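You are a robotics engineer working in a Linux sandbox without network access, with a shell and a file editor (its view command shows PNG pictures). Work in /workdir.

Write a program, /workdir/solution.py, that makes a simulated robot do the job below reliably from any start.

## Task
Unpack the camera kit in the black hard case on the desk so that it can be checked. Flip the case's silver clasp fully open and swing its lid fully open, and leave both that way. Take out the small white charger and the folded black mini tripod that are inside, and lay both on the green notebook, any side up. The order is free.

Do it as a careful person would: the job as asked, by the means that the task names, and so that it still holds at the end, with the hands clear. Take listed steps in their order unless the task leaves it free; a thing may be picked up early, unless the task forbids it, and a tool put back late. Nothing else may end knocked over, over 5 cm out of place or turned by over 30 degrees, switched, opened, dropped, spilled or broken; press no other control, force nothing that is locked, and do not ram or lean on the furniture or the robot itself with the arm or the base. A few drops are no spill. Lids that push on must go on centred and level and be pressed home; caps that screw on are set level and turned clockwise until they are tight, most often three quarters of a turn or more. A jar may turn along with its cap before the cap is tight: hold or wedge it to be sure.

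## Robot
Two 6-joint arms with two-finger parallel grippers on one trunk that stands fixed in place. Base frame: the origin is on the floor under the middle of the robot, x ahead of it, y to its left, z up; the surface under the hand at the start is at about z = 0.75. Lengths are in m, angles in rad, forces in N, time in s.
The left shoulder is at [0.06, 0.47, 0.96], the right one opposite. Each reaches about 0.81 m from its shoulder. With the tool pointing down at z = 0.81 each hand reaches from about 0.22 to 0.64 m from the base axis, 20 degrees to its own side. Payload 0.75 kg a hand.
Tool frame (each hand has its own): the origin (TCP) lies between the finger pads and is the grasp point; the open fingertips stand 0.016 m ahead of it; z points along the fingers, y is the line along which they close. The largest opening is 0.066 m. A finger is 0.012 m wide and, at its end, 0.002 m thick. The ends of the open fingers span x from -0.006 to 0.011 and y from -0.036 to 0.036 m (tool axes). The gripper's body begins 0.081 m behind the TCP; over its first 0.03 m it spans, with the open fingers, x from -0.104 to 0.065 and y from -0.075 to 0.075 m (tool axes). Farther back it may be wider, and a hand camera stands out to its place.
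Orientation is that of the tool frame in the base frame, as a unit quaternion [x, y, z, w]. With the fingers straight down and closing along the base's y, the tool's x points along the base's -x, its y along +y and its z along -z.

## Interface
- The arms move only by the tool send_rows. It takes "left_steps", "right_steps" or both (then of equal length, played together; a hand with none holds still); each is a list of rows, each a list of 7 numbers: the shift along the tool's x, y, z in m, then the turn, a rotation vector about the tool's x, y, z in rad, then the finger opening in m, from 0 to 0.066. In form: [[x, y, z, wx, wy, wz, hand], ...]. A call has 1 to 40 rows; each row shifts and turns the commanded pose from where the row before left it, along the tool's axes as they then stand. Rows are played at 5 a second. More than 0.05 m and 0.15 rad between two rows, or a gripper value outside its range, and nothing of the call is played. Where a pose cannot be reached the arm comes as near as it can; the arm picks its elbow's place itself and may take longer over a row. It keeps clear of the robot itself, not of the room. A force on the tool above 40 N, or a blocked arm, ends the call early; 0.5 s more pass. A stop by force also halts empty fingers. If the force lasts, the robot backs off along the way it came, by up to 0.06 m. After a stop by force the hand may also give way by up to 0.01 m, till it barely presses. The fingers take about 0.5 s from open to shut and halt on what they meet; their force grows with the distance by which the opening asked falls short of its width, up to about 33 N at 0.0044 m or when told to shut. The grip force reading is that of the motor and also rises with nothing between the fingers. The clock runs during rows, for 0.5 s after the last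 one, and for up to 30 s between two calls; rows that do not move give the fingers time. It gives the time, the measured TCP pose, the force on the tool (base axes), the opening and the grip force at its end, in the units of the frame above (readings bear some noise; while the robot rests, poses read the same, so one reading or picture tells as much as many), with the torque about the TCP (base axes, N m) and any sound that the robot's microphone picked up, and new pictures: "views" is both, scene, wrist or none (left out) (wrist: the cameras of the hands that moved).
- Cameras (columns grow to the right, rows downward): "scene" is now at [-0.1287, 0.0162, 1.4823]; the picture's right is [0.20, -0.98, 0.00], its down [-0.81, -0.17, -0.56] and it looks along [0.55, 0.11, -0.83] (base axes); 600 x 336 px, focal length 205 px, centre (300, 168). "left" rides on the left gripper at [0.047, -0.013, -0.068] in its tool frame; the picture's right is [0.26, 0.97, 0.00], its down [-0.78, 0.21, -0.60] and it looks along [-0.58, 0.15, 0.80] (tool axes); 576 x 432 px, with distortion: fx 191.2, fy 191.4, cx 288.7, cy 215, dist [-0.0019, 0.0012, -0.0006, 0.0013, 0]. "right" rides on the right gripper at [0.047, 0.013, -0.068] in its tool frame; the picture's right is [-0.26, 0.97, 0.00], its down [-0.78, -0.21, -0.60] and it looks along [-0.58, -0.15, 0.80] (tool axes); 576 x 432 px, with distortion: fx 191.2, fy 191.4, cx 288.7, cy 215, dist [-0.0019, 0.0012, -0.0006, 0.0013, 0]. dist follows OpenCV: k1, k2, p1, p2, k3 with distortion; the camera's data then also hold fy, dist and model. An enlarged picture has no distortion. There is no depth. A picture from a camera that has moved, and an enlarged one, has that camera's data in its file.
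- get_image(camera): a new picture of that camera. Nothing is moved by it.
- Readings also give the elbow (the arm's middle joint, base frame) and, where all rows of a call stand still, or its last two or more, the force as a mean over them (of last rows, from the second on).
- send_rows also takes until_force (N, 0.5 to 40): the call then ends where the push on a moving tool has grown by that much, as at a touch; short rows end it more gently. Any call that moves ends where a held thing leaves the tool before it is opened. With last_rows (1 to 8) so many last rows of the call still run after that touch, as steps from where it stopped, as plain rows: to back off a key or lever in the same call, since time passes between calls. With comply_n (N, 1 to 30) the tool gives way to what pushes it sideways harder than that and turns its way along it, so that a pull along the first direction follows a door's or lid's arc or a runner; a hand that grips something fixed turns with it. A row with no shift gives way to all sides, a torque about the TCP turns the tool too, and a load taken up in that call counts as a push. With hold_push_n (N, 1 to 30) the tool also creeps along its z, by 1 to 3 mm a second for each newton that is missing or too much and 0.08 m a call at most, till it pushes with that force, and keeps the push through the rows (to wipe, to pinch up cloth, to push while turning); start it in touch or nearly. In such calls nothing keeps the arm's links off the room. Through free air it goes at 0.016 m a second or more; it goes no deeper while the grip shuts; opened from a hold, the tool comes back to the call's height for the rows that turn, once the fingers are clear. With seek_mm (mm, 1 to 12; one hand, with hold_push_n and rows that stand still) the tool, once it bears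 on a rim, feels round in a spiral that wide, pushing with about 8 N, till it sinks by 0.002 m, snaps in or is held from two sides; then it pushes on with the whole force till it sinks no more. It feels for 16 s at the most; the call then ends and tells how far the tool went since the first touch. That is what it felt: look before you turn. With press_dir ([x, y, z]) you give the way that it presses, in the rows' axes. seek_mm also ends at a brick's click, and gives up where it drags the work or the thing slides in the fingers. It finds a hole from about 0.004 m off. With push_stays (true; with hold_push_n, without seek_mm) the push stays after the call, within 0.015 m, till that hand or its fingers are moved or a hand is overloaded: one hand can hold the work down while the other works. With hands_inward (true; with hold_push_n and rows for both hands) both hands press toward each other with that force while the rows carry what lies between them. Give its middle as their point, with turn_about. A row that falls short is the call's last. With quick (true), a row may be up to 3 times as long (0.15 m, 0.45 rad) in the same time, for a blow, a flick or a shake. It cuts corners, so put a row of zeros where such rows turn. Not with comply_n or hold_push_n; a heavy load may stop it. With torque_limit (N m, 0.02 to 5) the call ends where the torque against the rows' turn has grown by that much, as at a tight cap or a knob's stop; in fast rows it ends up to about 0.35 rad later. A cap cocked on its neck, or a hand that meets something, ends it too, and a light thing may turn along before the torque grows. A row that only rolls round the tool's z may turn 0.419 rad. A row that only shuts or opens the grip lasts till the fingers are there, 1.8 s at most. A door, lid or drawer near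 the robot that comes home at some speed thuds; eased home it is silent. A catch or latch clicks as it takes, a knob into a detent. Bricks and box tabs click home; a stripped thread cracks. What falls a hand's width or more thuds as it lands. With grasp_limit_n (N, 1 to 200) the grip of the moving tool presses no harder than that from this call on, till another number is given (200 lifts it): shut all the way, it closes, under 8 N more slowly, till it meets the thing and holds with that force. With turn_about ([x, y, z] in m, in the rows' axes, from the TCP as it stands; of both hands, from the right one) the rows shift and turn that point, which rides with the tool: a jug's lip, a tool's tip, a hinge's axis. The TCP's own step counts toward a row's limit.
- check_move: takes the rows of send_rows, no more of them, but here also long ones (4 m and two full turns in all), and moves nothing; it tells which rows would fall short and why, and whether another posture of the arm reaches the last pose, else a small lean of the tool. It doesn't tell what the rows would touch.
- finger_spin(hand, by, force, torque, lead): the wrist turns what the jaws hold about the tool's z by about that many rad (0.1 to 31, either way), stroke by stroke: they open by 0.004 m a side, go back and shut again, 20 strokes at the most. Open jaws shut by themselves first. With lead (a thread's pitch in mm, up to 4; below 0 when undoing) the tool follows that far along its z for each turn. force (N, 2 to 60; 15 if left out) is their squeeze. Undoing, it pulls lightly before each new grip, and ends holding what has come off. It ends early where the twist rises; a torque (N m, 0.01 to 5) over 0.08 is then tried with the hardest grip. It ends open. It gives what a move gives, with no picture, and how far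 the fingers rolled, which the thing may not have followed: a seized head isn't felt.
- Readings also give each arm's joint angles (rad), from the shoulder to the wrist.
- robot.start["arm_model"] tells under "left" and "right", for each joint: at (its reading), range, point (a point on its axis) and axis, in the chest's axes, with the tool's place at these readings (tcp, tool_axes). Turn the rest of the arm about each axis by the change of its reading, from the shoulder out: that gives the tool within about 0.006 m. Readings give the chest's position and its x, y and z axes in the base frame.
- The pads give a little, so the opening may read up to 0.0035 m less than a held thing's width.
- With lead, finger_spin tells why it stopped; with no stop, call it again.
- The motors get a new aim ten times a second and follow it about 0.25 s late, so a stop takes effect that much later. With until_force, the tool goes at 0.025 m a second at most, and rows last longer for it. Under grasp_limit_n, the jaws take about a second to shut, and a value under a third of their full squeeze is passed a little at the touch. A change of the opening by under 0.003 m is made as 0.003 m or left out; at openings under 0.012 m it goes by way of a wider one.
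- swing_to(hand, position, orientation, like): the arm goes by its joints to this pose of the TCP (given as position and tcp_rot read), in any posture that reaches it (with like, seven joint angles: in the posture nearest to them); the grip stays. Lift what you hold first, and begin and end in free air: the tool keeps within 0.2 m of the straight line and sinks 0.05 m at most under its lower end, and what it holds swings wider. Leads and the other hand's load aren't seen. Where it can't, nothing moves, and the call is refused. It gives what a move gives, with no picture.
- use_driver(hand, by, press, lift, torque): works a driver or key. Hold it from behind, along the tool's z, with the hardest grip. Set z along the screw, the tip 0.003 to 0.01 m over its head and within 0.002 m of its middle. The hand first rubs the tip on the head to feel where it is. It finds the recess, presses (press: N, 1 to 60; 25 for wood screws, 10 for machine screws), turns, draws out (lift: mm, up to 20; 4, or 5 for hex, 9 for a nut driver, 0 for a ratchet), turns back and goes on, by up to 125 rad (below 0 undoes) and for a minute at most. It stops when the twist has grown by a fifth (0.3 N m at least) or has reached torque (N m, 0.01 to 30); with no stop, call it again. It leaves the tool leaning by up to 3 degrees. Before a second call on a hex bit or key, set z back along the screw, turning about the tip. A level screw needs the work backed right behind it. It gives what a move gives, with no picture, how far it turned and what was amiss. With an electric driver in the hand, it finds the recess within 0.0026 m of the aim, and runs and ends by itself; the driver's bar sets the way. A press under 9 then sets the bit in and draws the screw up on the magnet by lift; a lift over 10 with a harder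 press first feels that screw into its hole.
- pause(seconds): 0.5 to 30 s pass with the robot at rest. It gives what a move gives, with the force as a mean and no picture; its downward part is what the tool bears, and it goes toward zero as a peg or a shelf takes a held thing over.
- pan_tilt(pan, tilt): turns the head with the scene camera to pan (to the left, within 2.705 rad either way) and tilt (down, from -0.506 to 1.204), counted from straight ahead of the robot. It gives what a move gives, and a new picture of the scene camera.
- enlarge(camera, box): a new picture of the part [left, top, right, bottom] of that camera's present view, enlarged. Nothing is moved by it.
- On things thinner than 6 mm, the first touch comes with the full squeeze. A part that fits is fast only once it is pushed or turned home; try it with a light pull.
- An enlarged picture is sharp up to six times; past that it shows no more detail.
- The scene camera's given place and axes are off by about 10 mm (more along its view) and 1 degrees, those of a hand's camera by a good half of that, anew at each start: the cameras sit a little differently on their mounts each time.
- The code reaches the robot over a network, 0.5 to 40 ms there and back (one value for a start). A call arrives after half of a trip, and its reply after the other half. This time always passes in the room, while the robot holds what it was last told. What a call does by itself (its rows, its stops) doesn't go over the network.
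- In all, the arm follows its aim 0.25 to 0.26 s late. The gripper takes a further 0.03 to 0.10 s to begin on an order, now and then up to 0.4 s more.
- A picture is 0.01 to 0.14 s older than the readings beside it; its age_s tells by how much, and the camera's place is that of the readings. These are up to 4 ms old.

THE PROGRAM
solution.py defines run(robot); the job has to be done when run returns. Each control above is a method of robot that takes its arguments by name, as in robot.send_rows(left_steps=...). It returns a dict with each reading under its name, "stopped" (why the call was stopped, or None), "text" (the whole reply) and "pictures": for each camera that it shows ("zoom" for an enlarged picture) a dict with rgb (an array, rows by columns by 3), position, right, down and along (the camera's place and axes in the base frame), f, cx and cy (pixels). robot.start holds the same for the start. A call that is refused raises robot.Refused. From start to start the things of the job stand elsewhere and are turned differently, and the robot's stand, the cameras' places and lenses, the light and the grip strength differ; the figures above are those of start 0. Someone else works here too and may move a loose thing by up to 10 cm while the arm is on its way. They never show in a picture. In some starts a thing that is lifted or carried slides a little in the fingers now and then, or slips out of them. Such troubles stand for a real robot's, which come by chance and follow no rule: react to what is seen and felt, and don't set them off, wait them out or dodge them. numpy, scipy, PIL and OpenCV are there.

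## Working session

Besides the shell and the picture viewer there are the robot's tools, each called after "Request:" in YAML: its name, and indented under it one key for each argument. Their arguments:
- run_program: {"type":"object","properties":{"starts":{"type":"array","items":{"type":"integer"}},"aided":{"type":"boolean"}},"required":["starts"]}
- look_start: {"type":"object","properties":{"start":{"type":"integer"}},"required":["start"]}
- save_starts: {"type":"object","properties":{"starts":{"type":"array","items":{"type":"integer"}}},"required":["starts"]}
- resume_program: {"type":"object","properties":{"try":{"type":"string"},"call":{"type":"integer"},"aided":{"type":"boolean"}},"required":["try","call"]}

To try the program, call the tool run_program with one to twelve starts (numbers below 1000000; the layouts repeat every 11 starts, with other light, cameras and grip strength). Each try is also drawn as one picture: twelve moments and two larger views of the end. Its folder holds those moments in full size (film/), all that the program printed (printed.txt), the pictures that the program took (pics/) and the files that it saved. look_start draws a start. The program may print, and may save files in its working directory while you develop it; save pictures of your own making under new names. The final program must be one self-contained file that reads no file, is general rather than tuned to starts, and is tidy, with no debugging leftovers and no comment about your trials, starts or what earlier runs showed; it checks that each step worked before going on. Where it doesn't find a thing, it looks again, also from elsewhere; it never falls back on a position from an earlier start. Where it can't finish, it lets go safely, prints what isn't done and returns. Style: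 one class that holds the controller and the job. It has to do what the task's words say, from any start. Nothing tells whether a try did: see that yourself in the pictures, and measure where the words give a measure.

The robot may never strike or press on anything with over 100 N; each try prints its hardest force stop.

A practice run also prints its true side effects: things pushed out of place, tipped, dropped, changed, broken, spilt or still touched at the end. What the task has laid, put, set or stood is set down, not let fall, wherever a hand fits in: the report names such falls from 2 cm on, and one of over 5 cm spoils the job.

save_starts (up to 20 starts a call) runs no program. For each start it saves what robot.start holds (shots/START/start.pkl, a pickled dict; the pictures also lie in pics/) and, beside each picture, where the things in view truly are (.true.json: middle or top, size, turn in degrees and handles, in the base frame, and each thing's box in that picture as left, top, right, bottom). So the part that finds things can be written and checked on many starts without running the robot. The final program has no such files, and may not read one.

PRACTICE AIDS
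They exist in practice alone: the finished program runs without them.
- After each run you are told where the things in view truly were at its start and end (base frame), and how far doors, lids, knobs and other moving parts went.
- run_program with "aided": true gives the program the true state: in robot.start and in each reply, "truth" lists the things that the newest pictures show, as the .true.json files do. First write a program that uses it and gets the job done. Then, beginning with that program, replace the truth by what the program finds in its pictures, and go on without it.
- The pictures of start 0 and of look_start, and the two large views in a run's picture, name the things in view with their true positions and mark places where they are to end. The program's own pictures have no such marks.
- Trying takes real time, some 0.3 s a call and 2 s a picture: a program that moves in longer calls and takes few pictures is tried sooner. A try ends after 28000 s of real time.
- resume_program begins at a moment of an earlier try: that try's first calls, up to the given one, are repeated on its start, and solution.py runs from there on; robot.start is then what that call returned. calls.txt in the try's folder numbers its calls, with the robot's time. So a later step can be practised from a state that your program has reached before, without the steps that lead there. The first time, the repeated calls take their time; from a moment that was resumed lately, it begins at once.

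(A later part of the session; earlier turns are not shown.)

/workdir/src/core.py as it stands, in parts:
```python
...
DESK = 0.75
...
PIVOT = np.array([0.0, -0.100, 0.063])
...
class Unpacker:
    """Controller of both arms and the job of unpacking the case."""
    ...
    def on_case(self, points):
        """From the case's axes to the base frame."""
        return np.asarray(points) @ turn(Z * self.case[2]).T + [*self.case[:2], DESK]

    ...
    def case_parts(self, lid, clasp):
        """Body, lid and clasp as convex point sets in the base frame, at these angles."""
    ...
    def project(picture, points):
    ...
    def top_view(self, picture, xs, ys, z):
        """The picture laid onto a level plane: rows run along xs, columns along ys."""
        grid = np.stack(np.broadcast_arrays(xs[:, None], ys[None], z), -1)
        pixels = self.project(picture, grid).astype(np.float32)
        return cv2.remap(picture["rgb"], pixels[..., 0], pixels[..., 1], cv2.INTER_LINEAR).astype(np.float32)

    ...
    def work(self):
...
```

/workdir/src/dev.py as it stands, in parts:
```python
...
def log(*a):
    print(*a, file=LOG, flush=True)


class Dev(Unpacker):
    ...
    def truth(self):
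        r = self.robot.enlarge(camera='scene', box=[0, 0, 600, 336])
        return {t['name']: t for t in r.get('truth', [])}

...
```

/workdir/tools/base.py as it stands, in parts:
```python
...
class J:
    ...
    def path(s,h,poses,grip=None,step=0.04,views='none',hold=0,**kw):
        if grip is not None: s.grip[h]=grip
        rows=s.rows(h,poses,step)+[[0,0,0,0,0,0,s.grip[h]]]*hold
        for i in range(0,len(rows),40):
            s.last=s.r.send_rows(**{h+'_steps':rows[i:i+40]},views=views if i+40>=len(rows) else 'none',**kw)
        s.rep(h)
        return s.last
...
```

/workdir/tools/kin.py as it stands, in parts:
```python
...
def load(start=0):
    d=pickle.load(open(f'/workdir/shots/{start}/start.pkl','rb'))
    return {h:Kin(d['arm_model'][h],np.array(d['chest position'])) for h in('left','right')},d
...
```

View /workdir/runs/014_start3/film.png

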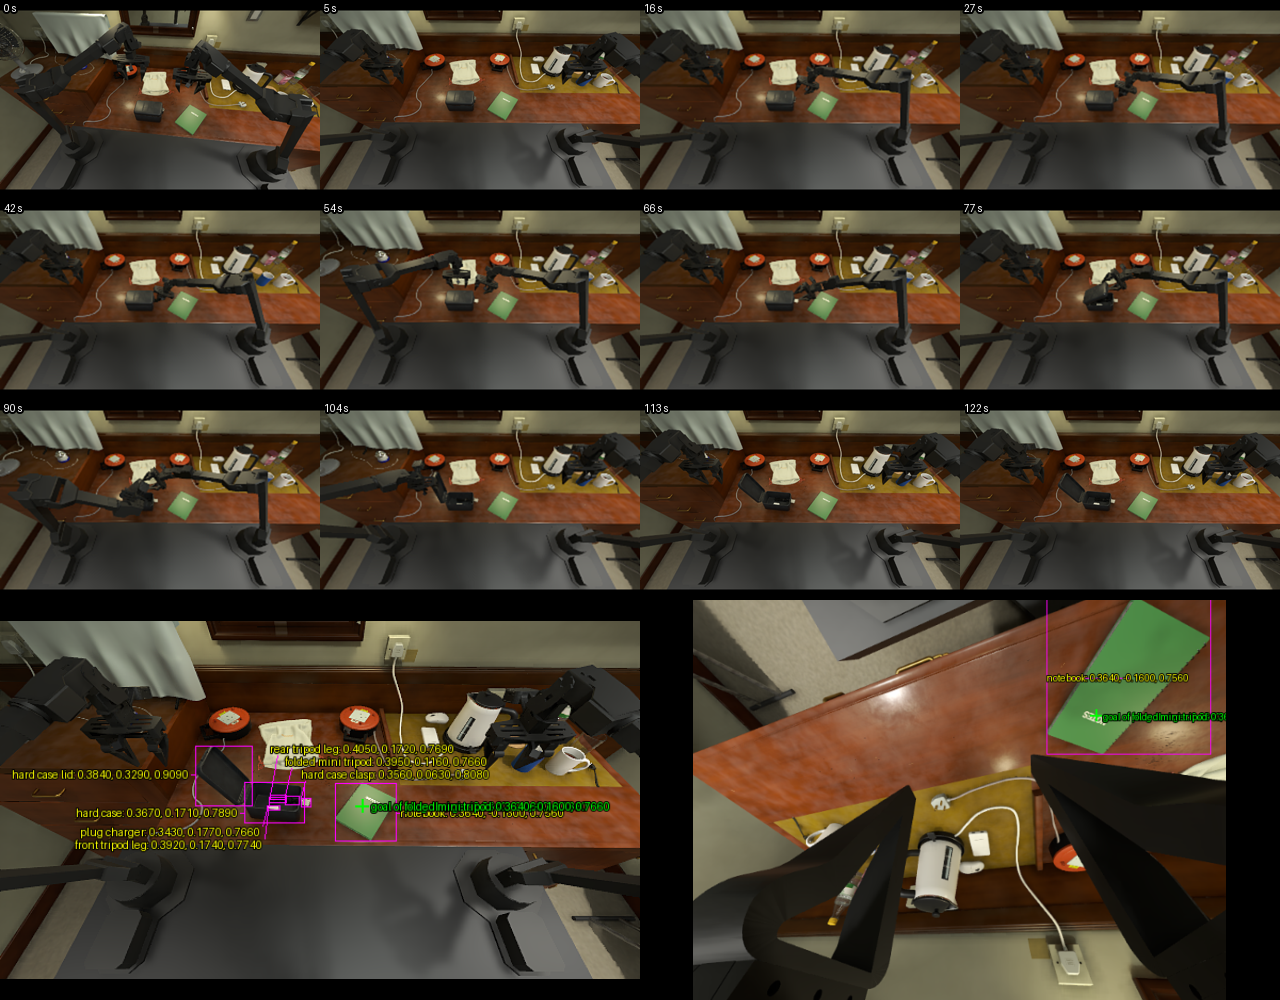

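```bash
cd /workdir; cat src/core.py src/dev.py > solution.py; cat >> solution.py <<'EOF'


class Dev2(Dev):
    def move(self, hand, poses, step=0.035, settle=2):
        if sys._getframe(1).f_code.co_name == 'open_lid' and settle == 0:
            for i, p in enumerate(poses):
                super().move(hand, [p], step, 0)
                t = self.truth()
                log('@@', hand, i, t['hard case lid']['now'], t['hard case clasp']['centre'], t.get('hard case', {}).get('yaw'))
            return True
        return super().move(hand, poses, step, settle)
    def view_clasp(self):
        return Unpacker.view_clasp(self)


def run(robot):
    Dev2(robot).work()
EOF
```

```text
(no output)
```

Request:
run_program:
  starts: [3,5]
  aided: true

```text
start 3: the program ran to its end; ended at 137 s after 131 calls; force stops 0; side effects: none; picture: runs/015_start3/film.png
truly, at the start (base frame, m): hard case clasp middle [0.36, 0.047, 0.826], turned to 0.0 degrees (shut 0.0, open 100.0); hard case lid middle [0.36, 0.149, 0.849], turned to -0.0 degrees (shut 0.0, open 115.0); notebook middle [0.364, -0.16, 0.756], turned -124.0 degrees; hard case middle [0.36, 0.146, 0.789], turned 0.0 degrees
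truly, at the end (base frame, m): hard case clasp middle [0.356, 0.066, 0.808], turned to 100.0 degrees (shut 0.0, open 100.0); hard case lid middle [0.381, 0.332, 0.909], turned to 115.0 degrees (shut 0.0, open 115.0); plug charger middle [0.342, 0.18, 0.766], turned -95.0 degrees; notebook middle [0.364, -0.16, 0.756], turned -124.0 degrees; folded mini tripod middle [0.395, 0.119, 0.766], turned -96.0 degrees; hard case middle [0.366, 0.174, 0.789], turned -5.0 degrees; front tripod leg middle [0.391, 0.177, 0.774], turned to -0.0 degrees (shut 0.0, open 55.0); rear tripod leg middle [0.404, 0.175, 0.769], turned to -0.0 degrees (shut 0.0, open 55.0); lower tripod leg middle [0.394, 0.177, 0.76], turned to -0.0 degrees (shut 0.0, open 55.0)
truly, parts that move: hard case clasp turns from 0 (shut) to 100 (open) degrees: 0 at the start, 0 to 100 on the way, 100 at the end; hard case lid turns from 0 (shut) to 115 (open) degrees: -0 at the start, -0 to 115 on the way, 115 at the end; cable drawer slides from 0 (shut) to 312 (open) mm: 0 at the start, 0 to 0 on the way, 0 at the end; pencil drawer slides from 0 (shut) to 312 (open) mm: 0 at the start, 0 to 0 on the way, 0 at the end; front tripod leg turns from 0 (shut) to 55 (open) degrees: -0 at the start, -0 to -0 on the way, -0 at the end; rear tripod leg turns from 0 (shut) to 55 (open) degrees: -0 at the start, -0 to -0 on the way, -0 at the end; lower tripod leg turns from 0 (shut) to 55 (open) degrees: -0 at the start, -0 to -0 on the way, -0 at the end

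start 5: the program ran to its end; ended at 144 s after 133 calls; force stops 0; side effects: none; picture: runs/015_start5/film.png
truly, at the start (base frame, m): hard case clasp middle [0.41, 0.047, 0.826], turned to 0.0 degrees (shut 0.0, open 100.0); hard case lid middle [0.41, 0.149, 0.849], turned to -0.0 degrees (shut 0.0, open 115.0); notebook middle [0.345, -0.189, 0.756], turned -21.0 degrees; hard case middle [0.41, 0.146, 0.789], turned 0.0 degrees
truly, at the end (base frame, m): hard case clasp middle [0.412, 0.041, 0.808], turned to 100.0 degrees (shut 0.0, open 100.0); hard case lid middle [0.41, 0.308, 0.909], turned to 115.0 degrees (shut 0.0, open 115.0); plug charger middle [0.386, 0.153, 0.766], turned -90.0 degrees; notebook middle [0.345, -0.189, 0.756], turned -21.0 degrees; folded mini tripod middle [0.446, 0.099, 0.766], turned -90.0 degrees; hard case middle [0.411, 0.149, 0.789], turned 0.0 degrees; front tripod leg middle [0.436, 0.156, 0.774], turned to -0.0 degrees (shut 0.0, open 55.0)
truly, parts that move: hard case clasp turns from 0 (shut) to 100 (open) degrees: 0 at the start, 0 to 100 on the way, 100 at the end; hard case lid turns from 0 (shut) to 115 (open) degrees: -0 at the start, -0 to 115 on the way, 115 at the end; cable drawer slides from 0 (shut) to 312 (open) mm: 0 at the start, 0 to 0 on the way, 0 at the end; pencil drawer slides from 0 (shut) to 312 (open) mm: 0 at the start, 0 to 0 on the way, 0 at the end; front tripod leg turns from 0 (shut) to 55 (open) degrees: -0 at the start, -0 to -0 on the way, -0 at the end; rear tripod leg turns from 0 (shut) to 55 (open) degrees: -0 at the start, -0 to -0 on the way, -0 at the end; lower tripod leg turns from 0 (shut) to 55 (open) degrees: -0 at the start, -0 to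 -0 on the way, -0 at the end
```

```bash
cd /workdir; for s in 3 5; do grep '@@' runs/015_start$s/log.txt; done
```

```text
@@ left 0 31.9 [0.362, 0.044, 0.808] 0.0
@@ left 0 32.0 [0.362, 0.044, 0.808] 0.0
@@ left 1 32.1 [0.362, 0.044, 0.808] 0.0
@@ left 2 35.0 [0.362, 0.044, 0.808] 0.0
@@ left 3 40.7 [0.362, 0.044, 0.808] 0.0
@@ left 4 45.9 [0.362, 0.044, 0.808] 0.0
@@ right 0 46.2 [0.362, 0.044, 0.808] 0.0
@@ left 0 46.4 [0.362, 0.044, 0.808] 0.0
@@ left 1 51.0 [0.362, 0.044, 0.808] 0.0
@@ left 2 56.5 [0.362, 0.044, 0.808] 0.0
@@ left 3 61.8 [0.362, 0.044, 0.808] 0.0
@@ left 4 66.7 [0.362, 0.044, 0.808] 0.0
@@ left 5 71.8 [0.362, 0.044, 0.808] 0.0
@@ left 6 76.7 [0.362, 0.044, 0.808] 0.0
@@ left 7 81.8 [0.363, 0.044, 0.809] 0.0
@@ left 8 86.5 [0.363, 0.043, 0.809] 0.0
@@ left 9 91.6 [0.364, 0.043, 0.81] 0.0
@@ left 10 96.9 [0.362, 0.045, 0.808] -2.0
@@ left 11 101.5 [0.36, 0.048, 0.807] -4.0
@@ left 12 103.5 [0.358, 0.056, 0.807] -5.0
@@ left 13 104.7 [0.356, 0.064, 0.807] -5.0
@@ left 14 115.0 [0.356, 0.066, 0.808] -5.0
@@ left 0 114.9 [0.356, 0.066, 0.808] -5.0
@@ left 1 115.0 [0.356, 0.066, 0.808] -5.0
@@ left 0 30.1 [0.412, 0.041, 0.808] 0.0
@@ left 0 30.2 [0.412, 0.041, 0.808] 0.0
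@@ left 1 30.2 [0.412, 0.041, 0.808] 0.0
@@ left 2 32.7 [0.412, 0.041, 0.808] 0.0
@@ left 3 38.2 [0.412, 0.041, 0.808] 0.0
@@ left 4 44.1 [0.412, 0.041, 0.808] 0.0
@@ right 0 44.2 [0.412, 0.041, 0.808] 0.0
@@ left 0 44.4 [0.412, 0.041, 0.808] 0.0
@@ left 1 49.4 [0.412, 0.041, 0.808] 0.0
@@ left 2 54.5 [0.412, 0.041, 0.808] 0.0
@@ left 3 59.8 [0.412, 0.041, 0.808] 0.0
@@ left 4 64.6 [0.412, 0.041, 0.808] 0.0
@@ left 5 69.5 [0.412, 0.041, 0.808] 0.0
@@ left 6 74.4 [0.412, 0.041, 0.808] 0.0
@@ left 7 79.8 [0.412, 0.041, 0.808] 0.0
@@ left 8 84.6 [0.412, 0.041, 0.808] 0.0
@@ left 9 89.5 [0.412, 0.041, 0.808] 0.0
@@ left 10 94.9 [0.412, 0.041, 0.808] 0.0
@@ left 11 114.9 [0.412, 0.041, 0.808] 0.0
@@ left 12 115.0 [0.412, 0.041, 0.808] 0.0
@@ left 13 115.0 [0.412, 0.041, 0.808] 0.0
@@ left 14 115.0 [0.412, 0.041, 0.81] 0.0
@@ left 0 115.0 [0.412, 0.041, 0.808] 0.0
@@ left 1 115.0 [0.412, 0.041, 0.808] 0.0
```

```bash
cd /workdir; cat > tools/inside.py <<'EOF'
import pickle,sys,cv2,numpy as np
sys.path.insert(0,'src'); from core import *
class Rb: start=pickle.load(open('shots/1/start.pkl','rb'))
u=Unpacker(Rb)
tiles=[]
for s in (0,2,3,4,5,6,7,8,9,10):
    K=pickle.load(open(f'runs/014_start{s}/data.pkl','rb'))
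    row=[]
    for k in [k for k in K if k[0]=='inside']:
        _,p,case,lid,t=k
        u.case=case
        xs,ys=np.arange(-0.06,0.06,0.0008),np.arange(-0.1,0.1,0.0008)
        g=u.on_case(np.stack(np.broadcast_arrays(xs[:,None],ys[None],0.02),-1))
        px=u.project(p,g).astype(np.float32)
        im=cv2.remap(p['rgb'],px[...,0],px[...,1],cv2.INTER_CUBIC)
        row.append((255*(im/255)**0.6).astype(np.uint8))
    tiles.append(np.hstack(row))
cv2.imwrite('viz/m.png',cv2.resize(np.vstack([np.hstack(tiles[i:i+2]) for i in range(0,10,2)])[...,::-1],None,fx=1.25,fy=1.25))
EOF
python tools/inside.py
```

```text
(no output)
```

View /workdir/viz/m.png

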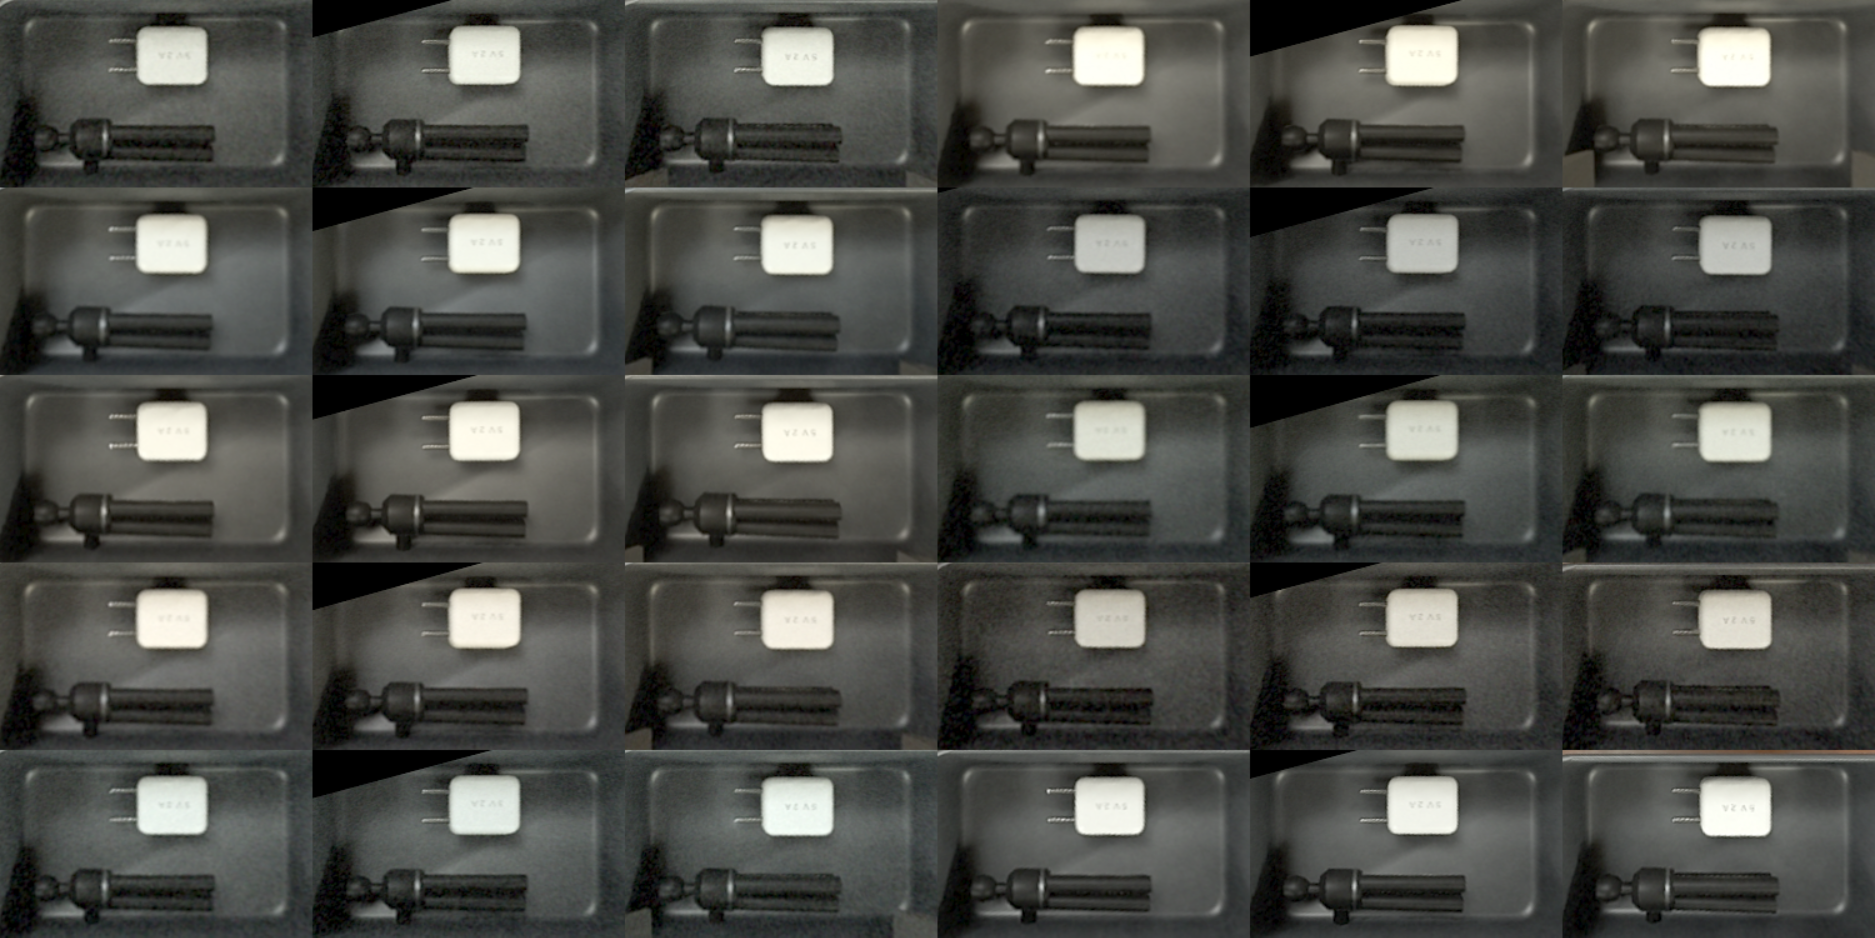

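```bash
cd /workdir; cat > tools/tops.py <<'EOF'
import pickle,sys,cv2,numpy as np
sys.path.insert(0,'src'); from core import *
class Rb: start=pickle.load(open('shots/1/start.pkl','rb'))
u=Unpacker(Rb)
tiles=[]
for s in (0,2,3,4,5,6,7,8,9,10):
    K=pickle.load(open(f'runs/014_start{s}/data.pkl','rb'))
    _,p,case,t=[k for k in K if k[0]=='scene'][0]
    xs,ys=np.arange(0.62,0.1,-0.002),np.arange(0.4,-0.55,-0.002)
    im=u.top_view(p,xs,ys,DESK)
    im=(255*(im/255)**0.7).astype(np.uint8)
    for sy in (0.47,-0.47): cv2.circle(im,(int((0.4-sy)/0.002),int((0.62-0.06)/0.002)),int(0.59/0.002),(255,255,0))
    cv2.putText(im,str(s),(5,20),0,0.7,(255,255,255))
    tiles.append(im)
    n=t['notebook']; print(s,n, (case[:2]-np.array(t['hard case clasp']['centre'][:2])-[0,0.111]).round(3))
tiles+= [tiles[0]*0]*2
cv2.imwrite('viz/m.png',np.vstack([np.hstack(tiles[i:i+3]) for i in range(0,12,3)])[...,::-1])
EOF
python tools/tops.py
```

```text
0 {'name': 'notebook', 'centre': [0.327, -0.307, 0.756], 'size': [0.155, 0.21, 0.013], 'yaw': -88.0, 'tilt': 0, 'foot_top_z': [0.75, 0.763]} [ 0.006 -0.   ]
2 {'name': 'notebook', 'centre': [0.397, -0.291, 0.756], 'size': [0.155, 0.21, 0.013], 'yaw': -7.0, 'tilt': 0, 'foot_top_z': [0.75, 0.763]} [-0.008 -0.021]
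3 {'name': 'notebook', 'centre': [0.364, -0.16, 0.756], 'size': [0.155, 0.21, 0.013], 'yaw': -124.0, 'tilt': 0, 'foot_top_z': [0.75, 0.763]} [ 0.005 -0.013]
4 {'name': 'notebook', 'centre': [0.36, -0.249, 0.756], 'size': [0.155, 0.21, 0.013], 'yaw': -139.0, 'tilt': 0, 'foot_top_z': [0.75, 0.763]} [ 0.026 -0.002]
5 {'name': 'notebook', 'centre': [0.345, -0.189, 0.756], 'size': [0.155, 0.21, 0.013], 'yaw': -21.0, 'tilt': 0, 'foot_top_z': [0.75, 0.763]} [ 0.004 -0.013]
6 {'name': 'notebook', 'centre': [0.305, -0.18, 0.756], 'size': [0.155, 0.21, 0.013], 'yaw': -169.0, 'tilt': 0, 'foot_top_z': [0.75, 0.763]} [0.007 0.014]
7 {'name': 'notebook', 'centre': [0.318, -0.336, 0.756], 'size': [0.155, 0.21, 0.013], 'yaw': -144.0, 'tilt': 0, 'foot_top_z': [0.75, 0.763]} [-0.     0.001]
8 {'name': 'notebook', 'centre': [0.344, -0.303, 0.756], 'size': [0.155, 0.21, 0.013], 'yaw': 131.0, 'tilt': 0, 'foot_top_z': [0.75, 0.763]} [-0.    0.01]
9 {'name': 'notebook', 'centre': [0.3, -0.221, 0.756], 'size': [0.155, 0.21, 0.013], 'yaw': -21.0, 'tilt': 0, 'foot_top_z': [0.75, 0.763]} [ 0.003 -0.002]
10 {'name': 'notebook', 'centre': [0.295, -0.085, 0.756], 'size': [0.155, 0.21, 0.013], 'yaw': -170.0, 'tilt': 0, 'foot_top_z': [0.75, 0.763]} [-0.009  0.003]
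```

View /workdir/viz/m.png

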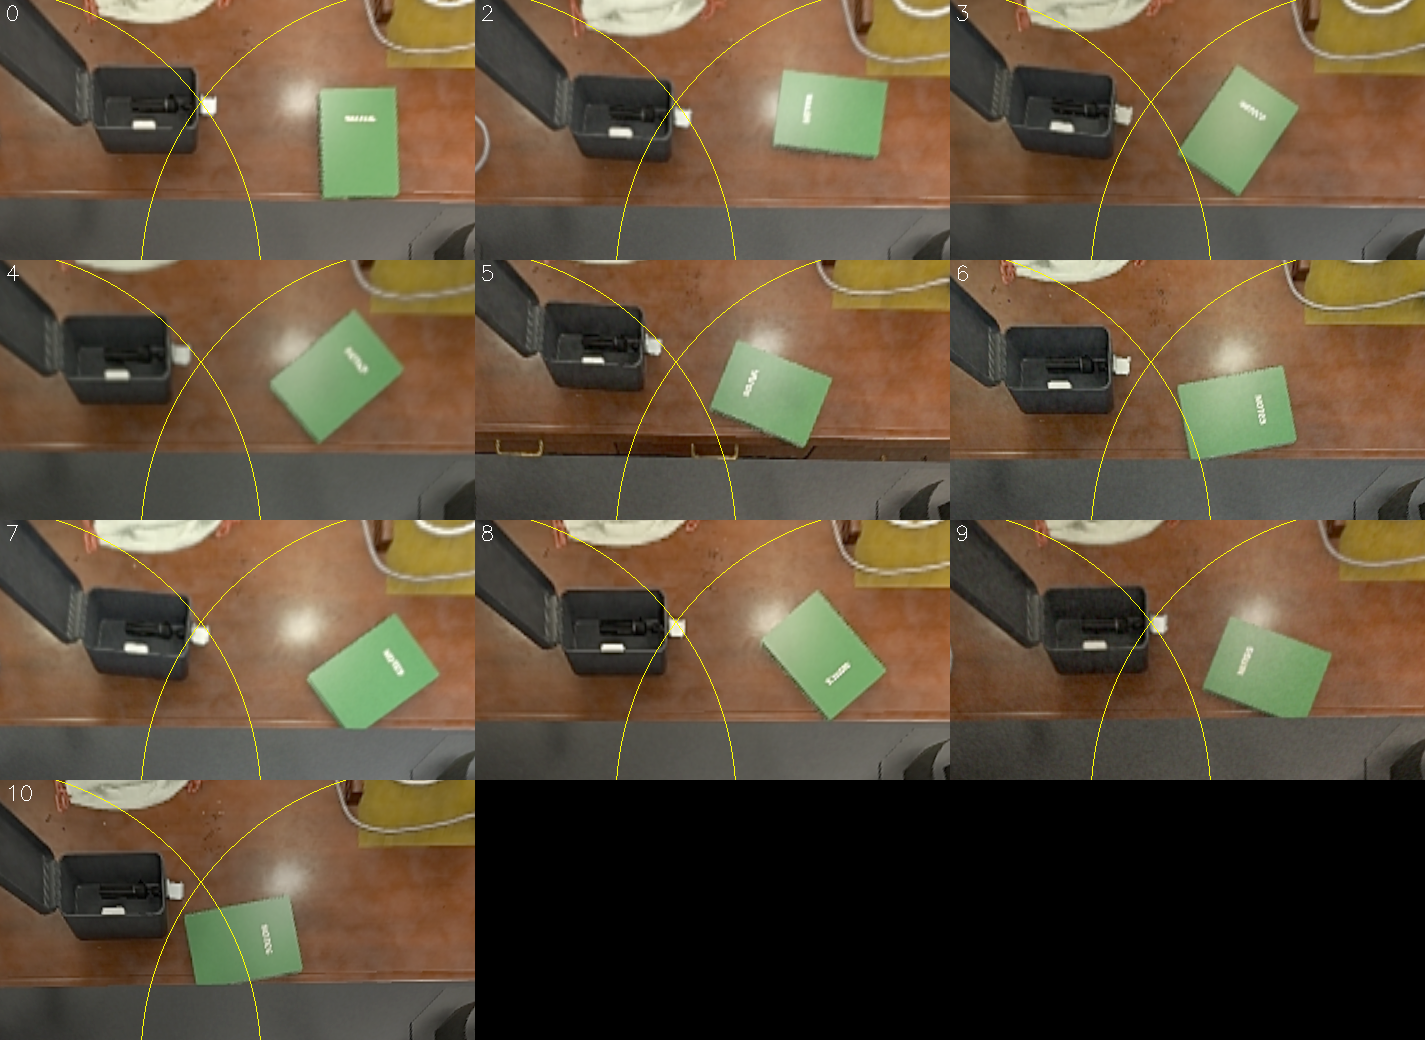

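```bash
cd /workdir; cat > tools/claspview2.py <<'EOF'
import pickle,sys,cv2,numpy as np
sys.path.insert(0,'src'); from core import *
class Rb: start=pickle.load(open('shots/1/start.pkl','rb'))
u=Unpacker(Rb)
cols=[]
for s in (0,2,3,4,5,7,9,10):
    K=pickle.load(open(f'runs/014_start{s}/data.pkl','rb'))
    tiles=[]
    for _,p,case,lid,t in [k for k in K if k[0]=='clasp']:
        a=t['hard case clasp']['now']
        u.case=case
        c=u.project(p,u.on_case(PIVOT+[0,-0.008,0.008]))
        S=2.5;h=45
        im=(255*(p['rgb']/255)**0.7).astype(np.uint8)
        M=np.array([[S,0,-(c[0]-h)*S],[0,S,-(c[1]-h)*S]],float)
        t=cv2.warpAffine(im,M,(int(2*h*S),int(2*h*S)),flags=cv2.INTER_CUBIC)
        for q in u.project(p,u.case_parts(0,a)[2]):
            cv2.circle(t,tuple(((q-c+h)*S).round().astype(int).tolist()),1,(255,0,255),-1)
        cv2.putText(t,f'{s}:{a}',(3,15),0,0.5,(255,255,0))
        tiles.append(t)
    cols.append(np.vstack(tiles))
print(p['rgb'].shape,p['f'])
cv2.imwrite('viz/m.png',np.hstack(cols)[...,::-1])
EOF
python tools/claspview2.py
```

```text
(336, 600, 3) 1170.8
```

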